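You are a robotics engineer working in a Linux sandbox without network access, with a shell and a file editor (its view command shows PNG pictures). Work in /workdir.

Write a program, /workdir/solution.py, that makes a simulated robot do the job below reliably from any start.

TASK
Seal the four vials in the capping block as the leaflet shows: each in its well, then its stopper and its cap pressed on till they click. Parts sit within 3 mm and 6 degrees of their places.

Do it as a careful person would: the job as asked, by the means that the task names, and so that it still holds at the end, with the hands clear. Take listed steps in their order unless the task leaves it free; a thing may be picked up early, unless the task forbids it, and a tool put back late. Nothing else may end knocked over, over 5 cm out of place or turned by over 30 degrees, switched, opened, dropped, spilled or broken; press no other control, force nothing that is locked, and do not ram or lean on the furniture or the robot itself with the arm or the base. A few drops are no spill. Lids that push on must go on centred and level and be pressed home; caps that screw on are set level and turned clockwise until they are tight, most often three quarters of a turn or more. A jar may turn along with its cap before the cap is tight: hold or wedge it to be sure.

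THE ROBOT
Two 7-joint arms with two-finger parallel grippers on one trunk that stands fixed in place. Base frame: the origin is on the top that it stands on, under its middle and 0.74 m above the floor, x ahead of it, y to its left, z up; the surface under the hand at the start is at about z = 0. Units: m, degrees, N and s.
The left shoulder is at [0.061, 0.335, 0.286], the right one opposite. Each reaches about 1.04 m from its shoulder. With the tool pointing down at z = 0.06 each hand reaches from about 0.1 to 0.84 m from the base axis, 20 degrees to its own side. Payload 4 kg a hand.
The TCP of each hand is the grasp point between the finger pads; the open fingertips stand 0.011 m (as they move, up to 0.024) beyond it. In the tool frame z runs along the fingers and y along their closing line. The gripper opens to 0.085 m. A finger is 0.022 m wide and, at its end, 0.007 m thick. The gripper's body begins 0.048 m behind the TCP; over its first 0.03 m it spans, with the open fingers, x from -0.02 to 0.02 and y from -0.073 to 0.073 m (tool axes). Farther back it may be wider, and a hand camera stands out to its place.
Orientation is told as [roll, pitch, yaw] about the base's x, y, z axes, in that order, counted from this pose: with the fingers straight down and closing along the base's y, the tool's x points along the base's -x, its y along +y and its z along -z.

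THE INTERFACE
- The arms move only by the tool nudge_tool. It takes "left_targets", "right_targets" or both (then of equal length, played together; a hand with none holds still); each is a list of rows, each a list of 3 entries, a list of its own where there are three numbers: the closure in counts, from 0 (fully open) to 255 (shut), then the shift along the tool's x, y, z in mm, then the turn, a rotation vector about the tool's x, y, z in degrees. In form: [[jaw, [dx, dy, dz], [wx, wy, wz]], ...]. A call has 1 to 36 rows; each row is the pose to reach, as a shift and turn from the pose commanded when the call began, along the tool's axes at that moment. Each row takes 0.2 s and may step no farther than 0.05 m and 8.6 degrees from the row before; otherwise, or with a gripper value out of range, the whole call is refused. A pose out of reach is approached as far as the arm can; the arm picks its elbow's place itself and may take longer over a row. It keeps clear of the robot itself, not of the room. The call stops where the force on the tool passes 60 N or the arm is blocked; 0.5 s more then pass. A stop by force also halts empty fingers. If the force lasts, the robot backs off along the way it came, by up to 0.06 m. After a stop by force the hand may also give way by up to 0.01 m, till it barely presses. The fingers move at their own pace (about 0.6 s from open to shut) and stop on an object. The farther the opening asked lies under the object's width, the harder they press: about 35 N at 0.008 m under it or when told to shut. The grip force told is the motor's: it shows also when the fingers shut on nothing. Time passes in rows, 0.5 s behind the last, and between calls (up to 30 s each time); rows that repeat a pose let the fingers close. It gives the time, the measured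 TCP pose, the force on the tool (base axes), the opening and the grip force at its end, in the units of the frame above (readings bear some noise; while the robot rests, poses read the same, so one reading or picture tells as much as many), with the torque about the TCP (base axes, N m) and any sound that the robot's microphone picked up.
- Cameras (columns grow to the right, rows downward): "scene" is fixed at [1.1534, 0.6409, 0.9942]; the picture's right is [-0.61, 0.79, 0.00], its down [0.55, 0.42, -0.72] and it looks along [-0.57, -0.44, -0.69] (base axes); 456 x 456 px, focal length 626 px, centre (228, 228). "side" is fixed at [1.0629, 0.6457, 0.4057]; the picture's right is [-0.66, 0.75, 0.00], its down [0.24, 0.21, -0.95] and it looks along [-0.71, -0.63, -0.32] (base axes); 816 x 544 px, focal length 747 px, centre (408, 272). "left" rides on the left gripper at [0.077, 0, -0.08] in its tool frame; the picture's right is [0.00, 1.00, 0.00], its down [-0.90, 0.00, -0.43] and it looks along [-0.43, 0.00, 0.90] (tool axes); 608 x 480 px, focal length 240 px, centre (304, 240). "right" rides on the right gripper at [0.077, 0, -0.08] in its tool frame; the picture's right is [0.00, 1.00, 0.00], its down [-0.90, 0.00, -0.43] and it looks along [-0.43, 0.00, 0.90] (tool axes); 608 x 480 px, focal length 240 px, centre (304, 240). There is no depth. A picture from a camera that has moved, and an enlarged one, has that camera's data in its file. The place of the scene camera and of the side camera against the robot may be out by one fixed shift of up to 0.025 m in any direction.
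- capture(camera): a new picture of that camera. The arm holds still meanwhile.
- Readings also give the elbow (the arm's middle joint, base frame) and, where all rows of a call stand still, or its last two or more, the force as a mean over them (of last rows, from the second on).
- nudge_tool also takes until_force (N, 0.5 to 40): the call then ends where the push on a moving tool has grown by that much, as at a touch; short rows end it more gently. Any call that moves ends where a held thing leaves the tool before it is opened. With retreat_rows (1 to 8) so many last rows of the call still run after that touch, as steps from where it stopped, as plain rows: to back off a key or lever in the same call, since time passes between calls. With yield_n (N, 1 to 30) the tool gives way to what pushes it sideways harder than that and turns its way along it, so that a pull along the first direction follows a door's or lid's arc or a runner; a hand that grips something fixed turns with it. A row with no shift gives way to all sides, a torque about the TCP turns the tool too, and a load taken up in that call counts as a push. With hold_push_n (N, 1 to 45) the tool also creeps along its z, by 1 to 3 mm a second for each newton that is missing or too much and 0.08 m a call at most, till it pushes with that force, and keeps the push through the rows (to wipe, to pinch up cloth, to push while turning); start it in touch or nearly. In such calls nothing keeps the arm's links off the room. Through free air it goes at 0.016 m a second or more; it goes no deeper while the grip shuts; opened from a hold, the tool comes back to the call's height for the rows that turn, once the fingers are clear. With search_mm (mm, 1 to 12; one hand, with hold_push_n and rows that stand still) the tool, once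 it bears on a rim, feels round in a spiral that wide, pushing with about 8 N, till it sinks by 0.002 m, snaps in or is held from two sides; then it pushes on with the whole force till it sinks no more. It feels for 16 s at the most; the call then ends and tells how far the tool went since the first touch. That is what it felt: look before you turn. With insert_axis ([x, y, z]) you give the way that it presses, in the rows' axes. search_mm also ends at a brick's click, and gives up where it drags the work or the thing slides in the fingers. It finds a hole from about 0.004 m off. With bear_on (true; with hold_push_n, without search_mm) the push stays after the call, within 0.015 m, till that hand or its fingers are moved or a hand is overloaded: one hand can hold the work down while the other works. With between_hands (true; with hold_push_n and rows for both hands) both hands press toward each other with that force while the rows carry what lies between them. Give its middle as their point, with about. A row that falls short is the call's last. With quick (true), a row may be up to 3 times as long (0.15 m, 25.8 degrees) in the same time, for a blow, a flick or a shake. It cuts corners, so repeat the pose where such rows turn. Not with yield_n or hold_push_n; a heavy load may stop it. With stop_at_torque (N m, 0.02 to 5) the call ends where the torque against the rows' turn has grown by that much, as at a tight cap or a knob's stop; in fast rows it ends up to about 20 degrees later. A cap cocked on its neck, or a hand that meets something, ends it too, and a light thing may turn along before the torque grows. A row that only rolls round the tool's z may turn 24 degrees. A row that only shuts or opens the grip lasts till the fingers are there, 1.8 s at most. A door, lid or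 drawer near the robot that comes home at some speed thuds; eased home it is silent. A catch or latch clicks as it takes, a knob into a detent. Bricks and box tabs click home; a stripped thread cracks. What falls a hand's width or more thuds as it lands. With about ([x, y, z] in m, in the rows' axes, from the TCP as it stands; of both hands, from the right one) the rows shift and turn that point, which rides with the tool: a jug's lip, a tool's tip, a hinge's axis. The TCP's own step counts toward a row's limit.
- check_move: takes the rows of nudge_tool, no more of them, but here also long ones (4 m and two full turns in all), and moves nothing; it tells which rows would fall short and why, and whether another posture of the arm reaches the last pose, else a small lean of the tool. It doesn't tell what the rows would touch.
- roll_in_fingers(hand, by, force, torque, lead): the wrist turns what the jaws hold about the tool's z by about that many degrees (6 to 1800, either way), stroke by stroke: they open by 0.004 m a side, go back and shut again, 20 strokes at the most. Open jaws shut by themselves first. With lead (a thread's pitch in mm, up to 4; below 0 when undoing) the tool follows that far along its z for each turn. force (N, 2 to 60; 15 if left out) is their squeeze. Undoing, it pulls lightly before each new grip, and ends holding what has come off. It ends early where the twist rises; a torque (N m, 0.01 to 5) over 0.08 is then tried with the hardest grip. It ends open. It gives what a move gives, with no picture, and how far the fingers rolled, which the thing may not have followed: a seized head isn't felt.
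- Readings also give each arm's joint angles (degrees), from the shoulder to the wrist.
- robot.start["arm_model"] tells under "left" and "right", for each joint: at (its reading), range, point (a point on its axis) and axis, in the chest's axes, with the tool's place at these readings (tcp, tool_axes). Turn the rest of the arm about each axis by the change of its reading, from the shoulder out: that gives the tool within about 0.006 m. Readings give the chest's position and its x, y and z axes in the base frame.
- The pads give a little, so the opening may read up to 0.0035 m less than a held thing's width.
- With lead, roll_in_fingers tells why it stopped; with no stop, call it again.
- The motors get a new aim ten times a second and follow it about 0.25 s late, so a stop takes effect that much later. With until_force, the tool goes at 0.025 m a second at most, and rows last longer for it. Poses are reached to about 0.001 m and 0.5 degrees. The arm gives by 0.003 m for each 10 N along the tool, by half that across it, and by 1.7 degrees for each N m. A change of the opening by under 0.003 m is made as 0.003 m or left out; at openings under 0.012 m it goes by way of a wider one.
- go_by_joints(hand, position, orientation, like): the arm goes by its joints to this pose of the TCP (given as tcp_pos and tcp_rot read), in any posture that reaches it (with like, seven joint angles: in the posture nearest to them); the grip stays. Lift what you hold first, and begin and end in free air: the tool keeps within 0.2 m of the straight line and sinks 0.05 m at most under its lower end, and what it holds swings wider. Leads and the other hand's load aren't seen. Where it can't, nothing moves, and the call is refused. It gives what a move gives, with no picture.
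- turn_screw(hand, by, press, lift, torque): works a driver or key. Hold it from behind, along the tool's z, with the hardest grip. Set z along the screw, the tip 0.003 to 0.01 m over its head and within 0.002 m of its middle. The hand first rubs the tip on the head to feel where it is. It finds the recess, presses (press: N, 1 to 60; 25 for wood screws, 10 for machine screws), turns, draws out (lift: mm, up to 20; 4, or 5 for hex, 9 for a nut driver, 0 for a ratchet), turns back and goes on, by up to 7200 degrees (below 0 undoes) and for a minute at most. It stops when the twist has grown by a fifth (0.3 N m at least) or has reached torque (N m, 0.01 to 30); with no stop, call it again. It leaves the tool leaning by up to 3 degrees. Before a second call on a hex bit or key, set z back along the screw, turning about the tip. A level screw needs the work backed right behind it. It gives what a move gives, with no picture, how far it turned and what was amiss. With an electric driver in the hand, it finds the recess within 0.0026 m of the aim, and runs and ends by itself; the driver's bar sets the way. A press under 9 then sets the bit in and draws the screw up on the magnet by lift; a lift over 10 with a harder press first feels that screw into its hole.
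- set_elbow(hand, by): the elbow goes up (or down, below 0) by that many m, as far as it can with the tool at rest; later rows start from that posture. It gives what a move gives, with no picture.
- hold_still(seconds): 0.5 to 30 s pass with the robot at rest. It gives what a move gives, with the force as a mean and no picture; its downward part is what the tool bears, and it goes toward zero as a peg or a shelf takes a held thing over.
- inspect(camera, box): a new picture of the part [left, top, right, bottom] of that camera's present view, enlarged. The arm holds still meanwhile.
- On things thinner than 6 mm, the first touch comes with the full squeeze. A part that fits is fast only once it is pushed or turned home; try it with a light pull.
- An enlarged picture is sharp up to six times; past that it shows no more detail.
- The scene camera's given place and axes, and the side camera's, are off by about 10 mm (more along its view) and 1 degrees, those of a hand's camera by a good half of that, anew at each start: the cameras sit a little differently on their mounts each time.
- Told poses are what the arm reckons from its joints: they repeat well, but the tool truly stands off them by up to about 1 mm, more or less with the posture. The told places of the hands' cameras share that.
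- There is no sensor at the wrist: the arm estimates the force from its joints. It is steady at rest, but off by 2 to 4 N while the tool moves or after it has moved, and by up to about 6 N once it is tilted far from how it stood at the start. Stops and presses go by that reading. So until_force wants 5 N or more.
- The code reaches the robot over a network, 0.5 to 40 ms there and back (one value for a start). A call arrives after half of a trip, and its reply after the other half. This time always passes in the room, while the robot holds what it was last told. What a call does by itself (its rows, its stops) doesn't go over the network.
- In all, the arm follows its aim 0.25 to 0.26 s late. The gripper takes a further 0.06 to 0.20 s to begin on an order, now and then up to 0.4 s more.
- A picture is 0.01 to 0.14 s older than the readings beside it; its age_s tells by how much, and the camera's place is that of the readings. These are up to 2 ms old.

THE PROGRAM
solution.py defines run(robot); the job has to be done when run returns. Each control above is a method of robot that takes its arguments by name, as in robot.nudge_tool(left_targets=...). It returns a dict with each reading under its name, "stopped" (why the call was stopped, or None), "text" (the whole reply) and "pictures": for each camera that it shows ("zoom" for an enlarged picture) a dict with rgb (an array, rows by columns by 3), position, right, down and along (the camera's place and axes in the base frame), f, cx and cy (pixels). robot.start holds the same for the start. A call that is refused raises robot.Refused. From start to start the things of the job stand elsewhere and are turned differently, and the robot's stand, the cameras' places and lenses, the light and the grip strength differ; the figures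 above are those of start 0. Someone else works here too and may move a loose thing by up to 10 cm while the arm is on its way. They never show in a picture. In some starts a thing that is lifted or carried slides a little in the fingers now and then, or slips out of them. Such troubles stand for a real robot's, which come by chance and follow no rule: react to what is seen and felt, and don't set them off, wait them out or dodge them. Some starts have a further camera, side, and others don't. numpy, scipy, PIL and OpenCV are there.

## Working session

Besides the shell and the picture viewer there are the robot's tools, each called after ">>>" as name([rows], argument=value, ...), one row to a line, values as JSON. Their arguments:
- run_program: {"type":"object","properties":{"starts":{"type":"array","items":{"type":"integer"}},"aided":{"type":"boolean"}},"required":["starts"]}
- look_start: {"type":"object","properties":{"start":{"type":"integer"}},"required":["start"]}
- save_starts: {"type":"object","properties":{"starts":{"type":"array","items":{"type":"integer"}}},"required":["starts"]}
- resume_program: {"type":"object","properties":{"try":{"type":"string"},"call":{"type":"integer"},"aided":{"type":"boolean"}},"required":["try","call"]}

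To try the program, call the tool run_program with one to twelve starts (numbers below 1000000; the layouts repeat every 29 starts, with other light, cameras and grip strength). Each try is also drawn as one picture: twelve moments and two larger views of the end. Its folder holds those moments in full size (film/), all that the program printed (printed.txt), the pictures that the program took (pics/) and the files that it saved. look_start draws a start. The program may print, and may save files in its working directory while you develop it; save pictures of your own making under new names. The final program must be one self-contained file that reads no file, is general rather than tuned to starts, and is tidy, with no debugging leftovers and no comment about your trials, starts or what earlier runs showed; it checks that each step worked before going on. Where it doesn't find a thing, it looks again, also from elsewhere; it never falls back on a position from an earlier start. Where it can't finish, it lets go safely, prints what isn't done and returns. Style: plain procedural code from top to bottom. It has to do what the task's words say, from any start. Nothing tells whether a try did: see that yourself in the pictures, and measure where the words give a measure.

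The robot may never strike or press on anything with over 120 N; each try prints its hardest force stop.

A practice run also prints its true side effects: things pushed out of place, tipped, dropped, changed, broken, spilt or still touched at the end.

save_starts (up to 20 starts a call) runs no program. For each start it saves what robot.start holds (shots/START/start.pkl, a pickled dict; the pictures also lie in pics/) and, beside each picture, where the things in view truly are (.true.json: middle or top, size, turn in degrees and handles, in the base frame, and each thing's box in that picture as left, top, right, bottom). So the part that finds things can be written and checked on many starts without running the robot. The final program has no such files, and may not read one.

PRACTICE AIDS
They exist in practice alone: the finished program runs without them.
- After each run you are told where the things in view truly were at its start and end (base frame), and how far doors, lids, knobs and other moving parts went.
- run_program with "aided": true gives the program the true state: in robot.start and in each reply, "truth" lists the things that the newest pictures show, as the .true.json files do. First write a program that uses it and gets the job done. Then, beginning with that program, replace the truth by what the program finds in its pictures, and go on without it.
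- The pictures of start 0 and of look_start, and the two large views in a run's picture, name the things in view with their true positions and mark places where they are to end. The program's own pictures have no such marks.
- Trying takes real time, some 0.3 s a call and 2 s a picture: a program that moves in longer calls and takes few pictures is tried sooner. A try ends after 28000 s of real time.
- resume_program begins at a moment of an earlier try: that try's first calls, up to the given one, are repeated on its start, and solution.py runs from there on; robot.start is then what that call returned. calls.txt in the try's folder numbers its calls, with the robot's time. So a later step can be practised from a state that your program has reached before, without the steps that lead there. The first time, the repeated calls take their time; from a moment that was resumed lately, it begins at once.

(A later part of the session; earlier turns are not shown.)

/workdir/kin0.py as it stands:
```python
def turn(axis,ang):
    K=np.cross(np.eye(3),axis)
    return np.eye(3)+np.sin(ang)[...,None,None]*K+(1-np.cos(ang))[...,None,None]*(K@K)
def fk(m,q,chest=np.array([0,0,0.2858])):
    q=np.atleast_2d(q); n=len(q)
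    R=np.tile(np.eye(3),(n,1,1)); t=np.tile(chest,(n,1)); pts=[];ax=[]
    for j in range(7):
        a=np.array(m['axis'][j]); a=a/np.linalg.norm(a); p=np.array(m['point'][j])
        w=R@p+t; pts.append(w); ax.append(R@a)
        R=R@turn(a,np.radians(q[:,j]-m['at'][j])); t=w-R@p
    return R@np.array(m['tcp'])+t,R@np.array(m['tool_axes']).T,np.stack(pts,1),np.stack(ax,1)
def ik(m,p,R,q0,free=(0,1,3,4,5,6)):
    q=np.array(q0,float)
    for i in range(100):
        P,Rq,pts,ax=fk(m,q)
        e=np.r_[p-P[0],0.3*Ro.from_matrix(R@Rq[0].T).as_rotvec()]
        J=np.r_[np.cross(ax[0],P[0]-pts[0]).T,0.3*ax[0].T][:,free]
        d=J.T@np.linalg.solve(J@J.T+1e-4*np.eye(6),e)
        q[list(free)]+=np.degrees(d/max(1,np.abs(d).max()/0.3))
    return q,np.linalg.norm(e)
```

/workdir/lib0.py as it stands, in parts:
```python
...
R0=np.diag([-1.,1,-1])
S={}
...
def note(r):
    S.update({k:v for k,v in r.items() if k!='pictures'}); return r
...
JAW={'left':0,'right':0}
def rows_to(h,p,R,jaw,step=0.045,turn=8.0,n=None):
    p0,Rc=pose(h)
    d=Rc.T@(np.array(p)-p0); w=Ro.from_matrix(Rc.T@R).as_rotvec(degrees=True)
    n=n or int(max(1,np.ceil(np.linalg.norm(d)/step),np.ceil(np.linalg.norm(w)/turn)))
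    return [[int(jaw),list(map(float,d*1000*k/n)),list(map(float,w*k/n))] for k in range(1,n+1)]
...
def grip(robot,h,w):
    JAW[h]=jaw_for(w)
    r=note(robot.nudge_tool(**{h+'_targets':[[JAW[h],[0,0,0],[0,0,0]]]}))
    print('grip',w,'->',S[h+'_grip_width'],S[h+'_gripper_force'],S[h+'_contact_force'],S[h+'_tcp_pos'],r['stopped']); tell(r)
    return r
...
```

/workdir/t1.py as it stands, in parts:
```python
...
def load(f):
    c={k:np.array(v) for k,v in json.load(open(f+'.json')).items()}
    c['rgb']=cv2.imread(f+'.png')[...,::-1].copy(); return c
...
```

View /workdir/v/c.png

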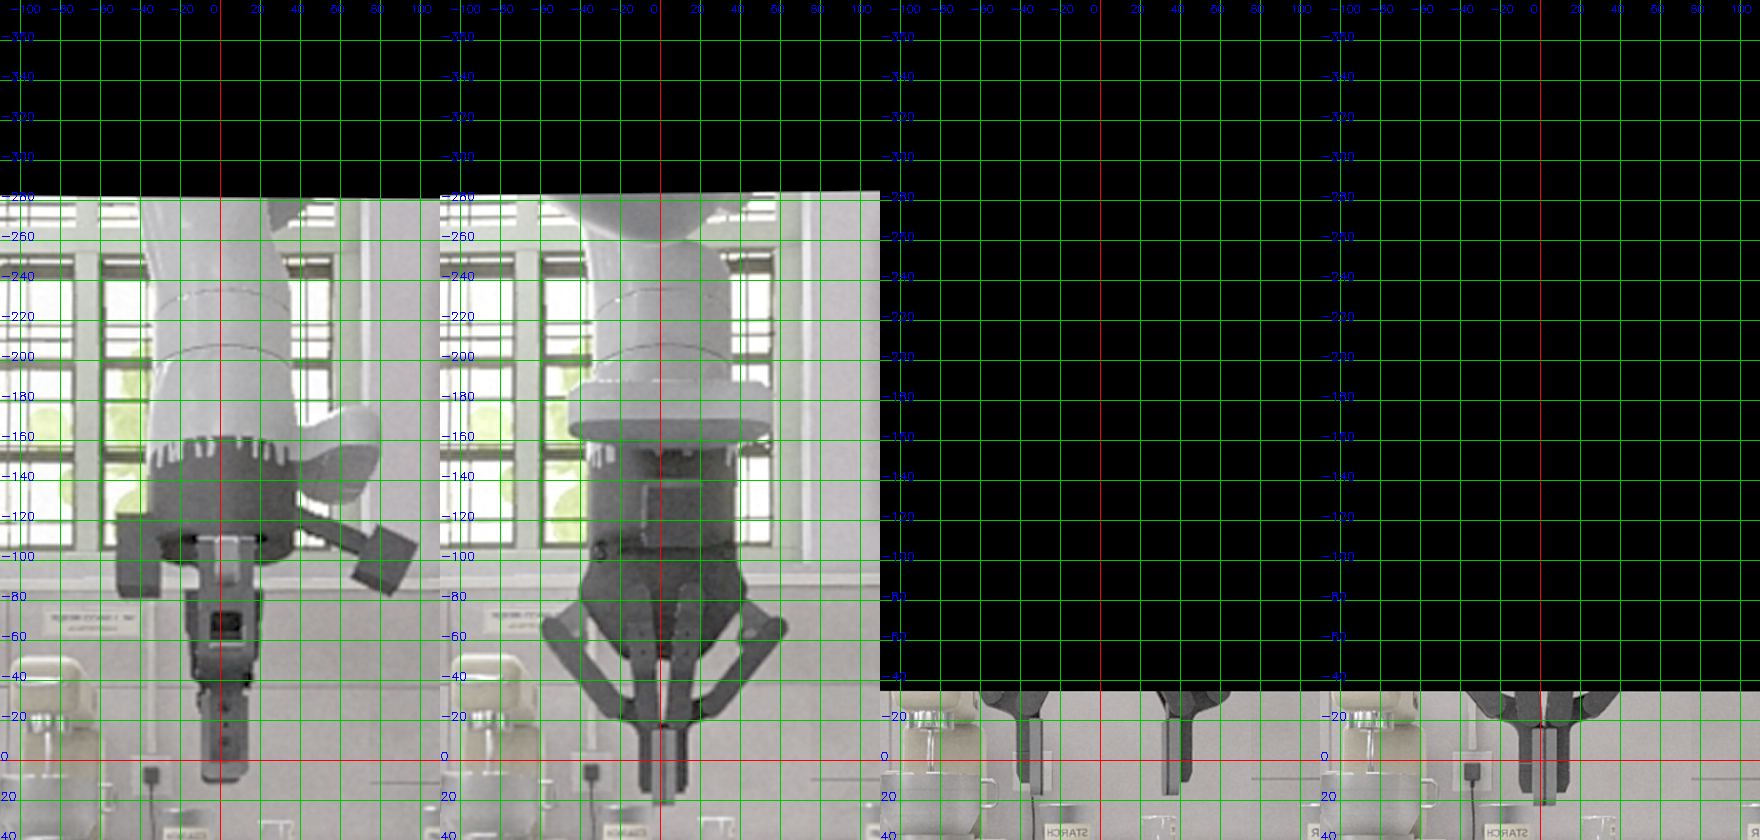

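```bash
cd /workdir; cat > geo0.py <<'E'
SIDE={'left':-1,'right':1}
BASE={'left':np.array([0.06,0.33]),'right':np.array([0.06,-0.33])}
SHZ,UPPER,FORE,HAND=0.2858,0.4208,0.3143,0.3095
def rz(a):
    a=np.radians(np.asarray(a,float)); c,s,o=np.cos(a),np.sin(a),np.zeros_like(a)
    return np.stack([c,-s,o,s,c,o,o,o,o+1],-1).reshape(a.shape+(3,3))
def ry(a):
    a=np.radians(np.asarray(a,float)); c,s,o=np.cos(a),np.sin(a),np.zeros_like(a)
    return np.stack([c,o,s,o,o+1,o,-s,o,c],-1).reshape(a.shape+(3,3))
def att(yaw,tilt): return rz(yaw)@ry(tilt)@R0
def posture(h,P,R):
    S_=np.r_[BASE[h],SHZ]; Wr=P-HAND*R[...,2]; d=Wr-S_
    a=np.degrees(np.arctan2(d[...,1],d[...,0])); r=np.hypot(d[...,0],d[...,1]); L=np.hypot(r,d[...,2])
    q4=np.degrees(np.arccos(np.clip((L*L-UPPER**2-FORE**2)/(2*UPPER*FORE),-1,1)))
    q2=np.degrees(np.arctan2(r,d[...,2])-np.arccos(np.clip((L*L+UPPER**2-FORE**2)/(2*UPPER*L),-1,1)))
    M=ry(-q2-q4)@rz(-a)@R@rz(180)
    q5=np.degrees(np.arctan2(M[...,1,2],M[...,0,2])); q6=np.degrees(np.arccos(np.clip(M[...,2,2],-1,1))); q7=np.degrees(np.arctan2(M[...,2,1],-M[...,2,0]))
    s=SIDE[h]
    E=S_+UPPER*(rz(a)@ry(q2))[...,2]
    return np.stack([s*a,q2,0*a,q4,-s*q5,q6,-s*q7],-1),E
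E
cat > exp1.py <<'E'
def run(robot):
    note(robot.start); rng=np.random.default_rng(1); data=[]
    def gj(h,p,yaw):
        q,_=posture(h,np.array(p),att(yaw,0))
        note(robot.go_by_joints(hand=h,position=p,orientation=[0,0,yaw],like=list(map(float,q)))); print(q.round(),S[h+'_joint angles'])
    gj('left',[0.06,0.65,0.39],-90)
    gj('right',[0.35,-0.12,0.33],-140)
    h='right'
    grip(robot,h,0.05)
    t0=time.time()
    while time.time()-t0<900:
        k=rng.integers(3)
        c=[np.zeros(2),BASE['left'],BASE['right']][k]
        r=rng.uniform(0.07,0.2); a=rng.uniform(-np.pi,np.pi)
        P=np.r_[c+r*np.array([np.cos(a),np.sin(a)]),rng.choice([0.03,0.06,0.12,0.18])]
        yaw=rng.uniform(-180,180); tilt=rng.uniform(-35,35)
        if P[0]<-0.11: continue
        R=att(yaw,tilt); q,E=posture(h,P,R)
        if not(abs(q[0])<160 and 15<q[3]<142 and abs(q[4])<70 and 15<q[5]<110 and abs(q[6])<165): continue
        Wr=P-HAND*R[:,2]
        if k<2 and np.hypot(*(Wr[:2]-c))<0.08: continue
        r=robot.check_move(right_targets=rows_to(h,P,R,JAW[h],n=1))
        data.append((k,P,yaw,tilt,r['text']))
    pickle.dump((data,dict(S)),open('probe.pkl','wb')); print(len(data))
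E
cat lib0.py geo0.py exp1.py > solution.py; cat > t5.py <<'E'
exec(open('lib0.py').read()); exec(open('kin0.py').read()); exec(open('geo0.py').read())
s=pickle.load(open('shots/0/start.pkl','rb'))
for h in SIDE:
    P=np.array([0.3,0.05,0.1]); R=att(70,-20); q,E=posture(h,P,R); F=fk(s['arm_model'][h],q); print(q,F[0]-P,np.abs(F[1]-R).max(),F[2][0,3]-E)
E
python3 t5.py
```

```text
[ 61.76194618  33.73974436  -0.         107.44381093  18.40896772
  53.88704924  35.36399081] [[-0.00110776 -0.00061784 -0.00017617]] 0.00014761910689987945 [ 4.70660342e-03  2.53444702e-03 -2.95862625e-05]
[  54.00275297   26.55986853    0.          123.13720313  -26.35121473
   12.26029372 -139.09315059] [[-9.16098885e-04  8.72503899e-04  5.62020572e-05]] 7.398658093697233e-05 [ 4.37796832e-03 -3.17407331e-03  2.96310824e-05]
```

>>> run_program(starts=[5])

```text
start 5: the program ran to its end; ended at 102 s after 2121 calls; force stops 0; side effects: none; picture: runs/012_start5/film.png
truly, at the start (base frame, m): vial capping block middle [0.183, 0.025, 0.013], turned -99.0 degrees; large clear vial middle [0.251, 0.254, 0.044], turned -60.0 degrees; small amber vial middle [0.362, 0.341, 0.035], turned -68.0 degrees; small amber vial middle [0.163, 0.375, 0.035], turned -79.0 degrees; large clear vial middle [0.416, 0.264, 0.044], turned 99.0 degrees; orange vial stopper middle [0.309, -0.067, 0.006], turned -164.0 degrees; blue vial cap middle [0.17, -0.247, 0.007], turned -95.0 degrees; black vial stopper middle [0.278, 0.005, 0.006], turned -46.0 degrees; red vial cap middle [0.326, -0.286, 0.007], turned -106.0 degrees; black vial stopper middle [0.398, 0.006, 0.006], turned -165.0 degrees; red vial cap middle [0.267, -0.159, 0.007], turned -4.0 degrees; orange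 vial stopper middle [0.348, 0.113, 0.006], turned 79.0 degrees; blue vial cap middle [0.178, -0.392, 0.007], turned -79.0 degrees; vial sealing leaflet middle [0.55, -0.058, 0.133], turned -86.0 degrees
truly, at the end (base frame, m): vial capping block middle [0.183, 0.025, 0.013], turned -99.0 degrees; large clear vial middle [0.251, 0.254, 0.044], turned -60.0 degrees; small amber vial middle [0.362, 0.341, 0.035], turned -68.0 degrees; small amber vial middle [0.163, 0.375, 0.035], turned -79.0 degrees; large clear vial middle [0.416, 0.264, 0.044], turned 99.0 degrees; orange vial stopper middle [0.309, -0.067, 0.006], turned -164.0 degrees; blue vial cap middle [0.17, -0.247, 0.007], turned -95.0 degrees; black vial stopper middle [0.278, 0.005, 0.006], turned -46.0 degrees; red vial cap middle [0.326, -0.286, 0.007], turned -106.0 degrees; black vial stopper middle [0.398, 0.006, 0.006], turned -165.0 degrees; red vial cap middle [0.267, -0.159, 0.007], turned -4.0 degrees; orange vial stopper middle [0.348, 0.113, 0.006], turned 79.0 degrees; blue vial cap middle [0.178, -0.392, 0.007], turned -79.0 degrees; vial sealing leaflet middle [0.55, -0.058, 0.133], turned -86.0 degrees; white pump rotor middle [0.2, 0.48, 0.018], turned -90.0 degrees
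[-90.   1.   0.  91.   0.  89.  -0.] [-72.0, 0.2, 18.6, 91.1, -0.3, 88.5, 0.7]
[36.  7.  0. 95. -0. 78.  4.] [34.3, 6.9, -1.5, 94.8, 0.0, 78.3, 4.2]
grip 0.05 -> 0.05 0.1 [1.1, 0.7, -0.3] [0.3499, -0.12, 0.33] None
     ['time_s: 17.4']
2118
```

```bash
cd /workdir; ls; ls runs; cat geo0.py; cat lib0.py; cat exp1.py
```

```text
camvar.py
dev.py
exp1.py
geo0.py
kin0.py
lib0.py
mont.py
mrun.py
pics
runs
shots
solution.py
start0
summ.py
t1.py
t2.py
t3.py
t4.py
t5.py
v
003_start22
004_start0
005_start0
006_start0
007_start0
008_start0
009_start0
010_start0
011_start0
012_start5
SIDE={'left':-1,'right':1}
BASE={'left':np.array([0.06,0.33]),'right':np.array([0.06,-0.33])}
SHZ,UPPER,FORE,HAND=0.2858,0.4208,0.3143,0.3095
def rz(a):
    a=np.radians(np.asarray(a,float)); c,s,o=np.cos(a),np.sin(a),np.zeros_like(a)
    return np.stack([c,-s,o,s,c,o,o,o,o+1],-1).reshape(a.shape+(3,3))
def ry(a):
    a=np.radians(np.asarray(a,float)); c,s,o=np.cos(a),np.sin(a),np.zeros_like(a)
    return np.stack([c,o,s,o,o+1,o,-s,o,c],-1).reshape(a.shape+(3,3))
def att(yaw,tilt): return rz(yaw)@ry(tilt)@R0
def posture(h,P,R):
    S_=np.r_[BASE[h],SHZ]; Wr=P-HAND*R[...,2]; d=Wr-S_
    a=np.degrees(np.arctan2(d[...,1],d[...,0])); r=np.hypot(d[...,0],d[...,1]); L=np.hypot(r,d[...,2])
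    q4=np.degrees(np.arccos(np.clip((L*L-UPPER**2-FORE**2)/(2*UPPER*FORE),-1,1)))
    q2=np.degrees(np.arctan2(r,d[...,2])-np.arccos(np.clip((L*L+UPPER**2-FORE**2)/(2*UPPER*L),-1,1)))
    M=ry(-q2-q4)@rz(-a)@R@rz(180)
    q5=np.degrees(np.arctan2(M[...,1,2],M[...,0,2])); q6=np.degrees(np.arccos(np.clip(M[...,2,2],-1,1))); q7=np.degrees(np.arctan2(M[...,2,1],-M[...,2,0]))
    s=SIDE[h]
    E=S_+UPPER*(rz(a)@ry(q2))[...,2]
    return np.stack([s*a,q2,0*a,q4,-s*q5,q6,-s*q7],-1),E
import numpy as np, pickle, time
from scipy.spatial.transform import Rotation as Ro
R0=np.diag([-1.,1,-1])
S={}
def rot(rpy): return Ro.from_euler('xyz',rpy,degrees=True).as_matrix()@R0
def note(r):
    S.update({k:v for k,v in r.items() if k!='pictures'}); return r
def pose(h): return np.array(S[h+'_tcp_pos']),rot(S[h+'_tcp_rot'])
JAW={'left':0,'right':0}
def rows_to(h,p,R,jaw,step=0.045,turn=8.0,n=None):
    p0,Rc=pose(h)
    d=Rc.T@(np.array(p)-p0); w=Ro.from_matrix(Rc.T@R).as_rotvec(degrees=True)
    n=n or int(max(1,np.ceil(np.linalg.norm(d)/step),np.ceil(np.linalg.norm(w)/turn)))
    return [[int(jaw),list(map(float,d*1000*k/n)),list(map(float,w*k/n))] for k in range(1,n+1)]
def go(robot,h,p,yaw=None,jaw=None,step=0.045,R=None,**kw):
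    if jaw is not None: JAW[h]=jaw
    if R is None: R=rot([0,0,yaw]) if yaw is not None else pose(h)[1]
    r=note(robot.nudge_tool(**{h+'_targets':rows_to(h,p,R,JAW[h],step)},**kw))
    print('go',h,np.round(p,4),yaw,'->',S[h+'_tcp_pos'],S[h+'_tcp_rot'],'F',S[h+'_contact_force'],'w',S[h+'_grip_width'],S[h+'_gripper_force'],'t',S['time_s'],r['stopped'],list(r.get('pictures',{})))
    return r
def jaw_for(w): return int(np.clip(round(255*(1-w/0.085)),0,255))
def tell(r,tag=''):
    t=r['text'].split('\n')
    print('   ',tag,[l for l in t if not l.startswith(('left_','right_','chest','right joints','left joints'))])
def grip(robot,h,w):
    JAW[h]=jaw_for(w)
    r=note(robot.nudge_tool(**{h+'_targets':[[JAW[h],[0,0,0],[0,0,0]]]}))
    print('grip',w,'->',S[h+'_grip_width'],S[h+'_gripper_force'],S[h+'_contact_force'],S[h+'_tcp_pos'],r['stopped']); tell(r)
    return r
def zoom(robot,cam,P,s,base=None):
    p=base or robot.start['pictures'][cam]
    d=np.array(P)-p['position']; z=d@p['along']; u=p['cx']+p['f']*(d@p['right'])/z; v=p['cy']+p['f']*(d@p['down'])/z
    H,W=p['rgb'].shape[:2]
    b=[max(0,int(u-s*W/H)),max(0,int(v-s)),min(W,int(u+s*W/H)),min(H,int(v+s))]
    r=robot.inspect(camera=cam,box=b)
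    print('  truth',[(t['name'],t['centre'],t['tilt'],t['foot_top_z']) for t in r.get('truth',[]) if np.hypot(t['centre'][0]-P[0],t['centre'][1]-P[1])<0.03])
    return r
class Log:
    def __init__(s,r): s.r=r; s.start=r.start; s.Refused=r.Refused
    def __getattr__(s,n):
        f=getattr(s.r,n)
        def g(**k):
            r=f(**k)
            if 'heard' in r['text']: print('  !!!',n,[l for l in r['text'].split('\n') if 'heard' in l], r.get('heard'))
            return r
        return g
def run(robot):
    note(robot.start); rng=np.random.default_rng(1); data=[]
    def gj(h,p,yaw):
        q,_=posture(h,np.array(p),att(yaw,0))
        note(robot.go_by_joints(hand=h,position=p,orientation=[0,0,yaw],like=list(map(float,q)))); print(q.round(),S[h+'_joint angles'])
    gj('left',[0.06,0.65,0.39],-90)
    gj('right',[0.35,-0.12,0.33],-140)
    h='right'
    grip(robot,h,0.05)
    t0=time.time()
    while time.time()-t0<900:
        k=rng.integers(3)
        c=[np.zeros(2),BASE['left'],BASE['right']][k]
        r=rng.uniform(0.07,0.2); a=rng.uniform(-np.pi,np.pi)
        P=np.r_[c+r*np.array([np.cos(a),np.sin(a)]),rng.choice([0.03,0.06,0.12,0.18])]
        yaw=rng.uniform(-180,180); tilt=rng.uniform(-35,35)
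        if P[0]<-0.11: continue
        R=att(yaw,tilt); q,E=posture(h,P,R)
        if not(abs(q[0])<160 and 15<q[3]<142 and abs(q[4])<70 and 15<q[5]<110 and abs(q[6])<165): continue
        Wr=P-HAND*R[:,2]
        if k<2 and np.hypot(*(Wr[:2]-c))<0.08: continue
        r=robot.check_move(right_targets=rows_to(h,P,R,JAW[h],n=1))
        data.append((k,P,yaw,tilt,r['text']))
    pickle.dump((data,dict(S)),open('probe.pkl','wb')); print(len(data))
```

```bash
cd /workdir; cat dev.py; cat t1.py; cat summ.py; cat mont.py; cat mrun.py; cat kin0.py
```

```text
import numpy as np,cv2,json,pickle,glob,os
from scipy.optimize import least_squares
from scipy.spatial.transform import Rotation as Ro
from mont import montage
np.set_printoptions(precision=4,suppress=True,linewidth=170)
def loadpic(f):
    c={k:(np.array(v) if isinstance(v,list) else v) for k,v in json.load(open(f+'.json')).items()}
    c['rgb']=cv2.imread(f+'.png')[...,::-1].copy(); return c
def proj(c,P):
    d=np.asarray(P)-c['position']; z=d@c['along']
    return np.stack([c['cx']+c['f']*(d@c['right'])/z,c['cy']+c['f']*(d@c['down'])/z],-1),z
def adj(c,x):
    A=np.stack([c['right'],c['down'],c['along']],1); B=A@Ro.from_rotvec(x[3:]).as_matrix()
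    return dict(c,position=c['position']+A@x[:3],right=B[:,0],down=B[:,1],along=B[:,2])
def truecam(st,name):
    s=pickle.load(open('shots/%d/start.pkl'%st,'rb')); c=s['pictures'][name]
    H,W=c['rgb'].shape[:2]
    T=[t for t in json.load(open('shots/%d/pics/000_%s.true.json'%(st,name)))['things'] if 'box' in t and ('cap' in t['name'].split() or 'stopper' in t['name']) and min(t['box'][:2])>0 and t['box'][2]<W-1 and t['box'][3]<H-1]
    P=np.array([t['centre'] for t in T]); uv=np.array([[(t['box'][0]+t['box'][2])/2,(t['box'][1]+t['box'][3])/2] for t in T])
    f=lambda x: np.r_[(proj(adj(c,x),P)[0]-uv).ravel(),x[:3]/0.02,x[3:]/0.02]
    r=least_squares(f,np.zeros(6),loss='soft_l1'); return adj(c,r.x),s
import cv2,json,numpy as np
from scipy.optimize import least_squares
from scipy.spatial.transform import Rotation as Ro
def load(f):
    c={k:np.array(v) for k,v in json.load(open(f+'.json')).items()}
    c['rgb']=cv2.imread(f+'.png')[...,::-1].copy(); return c
cams=[load('runs/004_start0/pics/'+n) for n in ['002_right','015_right','003_zoom','005_zoom']]+[load('runs/005_start0/pics/011_right')]
obs=[]
for ci,c in enumerate(cams):
    im=c['rgb'].astype(float)
    for col,ch in [('b',im[...,2]-im[...,0]),('r',im[...,0]-im[...,2])]:
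        up=cv2.resize(ch,None,fx=4,fy=4,interpolation=cv2.INTER_CUBIC)
        thr=65 if col=='b' else 52
        cs,hi=cv2.findContours((up>thr).astype(np.uint8),cv2.RETR_CCOMP,cv2.CHAIN_APPROX_NONE)
        for k,cc in enumerate(cs):
            if hi[0][k][3]>=0 and cv2.contourArea(cc)>16*500:
                for q,name in [(cc,'in'),(cs[hi[0][k][3]],'out')]:
                    uv=(q[::8,0]+0.5)/4
                    obs.append((ci,col,name,uv))
def back(c,uv,x,z):
    A=np.stack([c['right'],c['down'],c['along']],1)
    p=c['position']+A@x[:3]; A=A@Ro.from_rotvec(x[3:6]).as_matrix()
    d=np.c_[(uv[:,0]-c['cx'])/c['f'],(uv[:,1]-c['cy'])/c['f'],np.ones(len(uv))]@A.T
    return (p+d*((z-p[2])/d[:,2])[:,None])[:,:2]
def res(x,show=False):
    out=[]
    for ci,col,name,uv in obs:
        P=back(cams[ci],uv,x,0.026)
        m=P.mean(0)
        cx=0.375+np.sign(m[0]-0.375)*(x[6] if col=='b' else x[7])
        r=x[8+(col=='r')*2+(name=='out')]
        e=np.hypot(P[:,0]-cx,P[:,1]-0.1)-r
        out.append(e*1000)
        if show: print(ci,col,name,m,e.mean()*1000,e.std()*1000)
    return np.concatenate(out)
s=least_squares(res,[0,0,0,0,0,0,.1,.03,.027,.032,.024,.028],loss='soft_l1')
print(s.x[:3],np.degrees(s.x[3:6]),s.x[6:]); res(s.x,True)
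import pickle,json,glob,os
import numpy as np
for d in sorted(glob.glob('shots/*'),key=lambda x:int(x.split('/')[1])):
    if not os.path.exists(d+'/start.pkl'): continue
    s=pickle.load(open(d+'/start.pkl','rb'))
    th={}
    for f in glob.glob(d+'/pics/*.true.json'):
        for t in json.load(open(f))['things']:
            th[(t['name'],tuple(t['centre']))]=t
    print('==',d,'L',s['left_tcp_pos'],s['left_tcp_rot'],'R',s['right_tcp_pos'],s['right_tcp_rot'],'chest',s['chest position'],{c:(p['rgb'].shape[:2],p['f']) for c,p in s['pictures'].items()}, s['pictures']['scene']['position'])
    print('   '+'; '.join('%s %s%s'%(k[0].replace('vial ','').replace(' vial',''),k[1][:2],(' %s y%d'%(t['size'],t['yaw'])) if 'block' in k[0] or 'leaf' in k[0] else '') for k,t in sorted(th.items())))
import sys,cv2,numpy as np
def montage(ims,cols,size=None,labels=None):
    if size: ims=[cv2.resize(i,size,interpolation=cv2.INTER_AREA if size[0]<i.shape[1] else cv2.INTER_CUBIC) for i in ims]
    h=max(i.shape[0] for i in ims); w=max(i.shape[1] for i in ims)
    rows=(len(ims)+cols-1)//cols
    M=np.zeros((rows*h,cols*w,3),np.uint8)
    for k,i in enumerate(ims):
        r,c=divmod(k,cols); M[r*h:r*h+i.shape[0],c*w:c*w+i.shape[1]]=i
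        if labels: cv2.putText(M,str(labels[k]),(c*w+4,r*h+16),0,0.55,(0,255,255),2)
    return M
import cv2,glob,sys
from mont import *
fs=[f for f in sorted(glob.glob(sys.argv[1]+'/pics/*.png')) if not f.split('/')[-1].startswith('000')]
a=int(sys.argv[2]) if len(sys.argv)>2 else 0; b=int(sys.argv[3]) if len(sys.argv)>3 else 99
cols=int(sys.argv[4]) if len(sys.argv)>4 else 4
fs=fs[a:b]
w=1600//cols
cv2.imwrite('v/c.png',montage([cv2.imread(f) for f in fs],cols,size=(w,w*3//4),labels=[f.split('/')[-1][:-4] for f in fs]))
def turn(axis,ang):
    K=np.cross(np.eye(3),axis)
    return np.eye(3)+np.sin(ang)[...,None,None]*K+(1-np.cos(ang))[...,None,None]*(K@K)
def fk(m,q,chest=np.array([0,0,0.2858])):
    q=np.atleast_2d(q); n=len(q)
    R=np.tile(np.eye(3),(n,1,1)); t=np.tile(chest,(n,1)); pts=[];ax=[]
    for j in range(7):
        a=np.array(m['axis'][j]); a=a/np.linalg.norm(a); p=np.array(m['point'][j])
        w=R@p+t; pts.append(w); ax.append(R@a)
        R=R@turn(a,np.radians(q[:,j]-m['at'][j])); t=w-R@p
    return R@np.array(m['tcp'])+t,R@np.array(m['tool_axes']).T,np.stack(pts,1),np.stack(ax,1)
def ik(m,p,R,q0,free=(0,1,3,4,5,6)):
    q=np.array(q0,float)
    for i in range(100):
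        P,Rq,pts,ax=fk(m,q)
        e=np.r_[p-P[0],0.3*Ro.from_matrix(R@Rq[0].T).as_rotvec()]
        J=np.r_[np.cross(ax[0],P[0]-pts[0]).T,0.3*ax[0].T][:,free]
        d=J.T@np.linalg.solve(J@J.T+1e-4*np.eye(6),e)
        q[list(free)]+=np.degrees(d/max(1,np.abs(d).max()/0.3))
    return q,np.linalg.norm(e)
```

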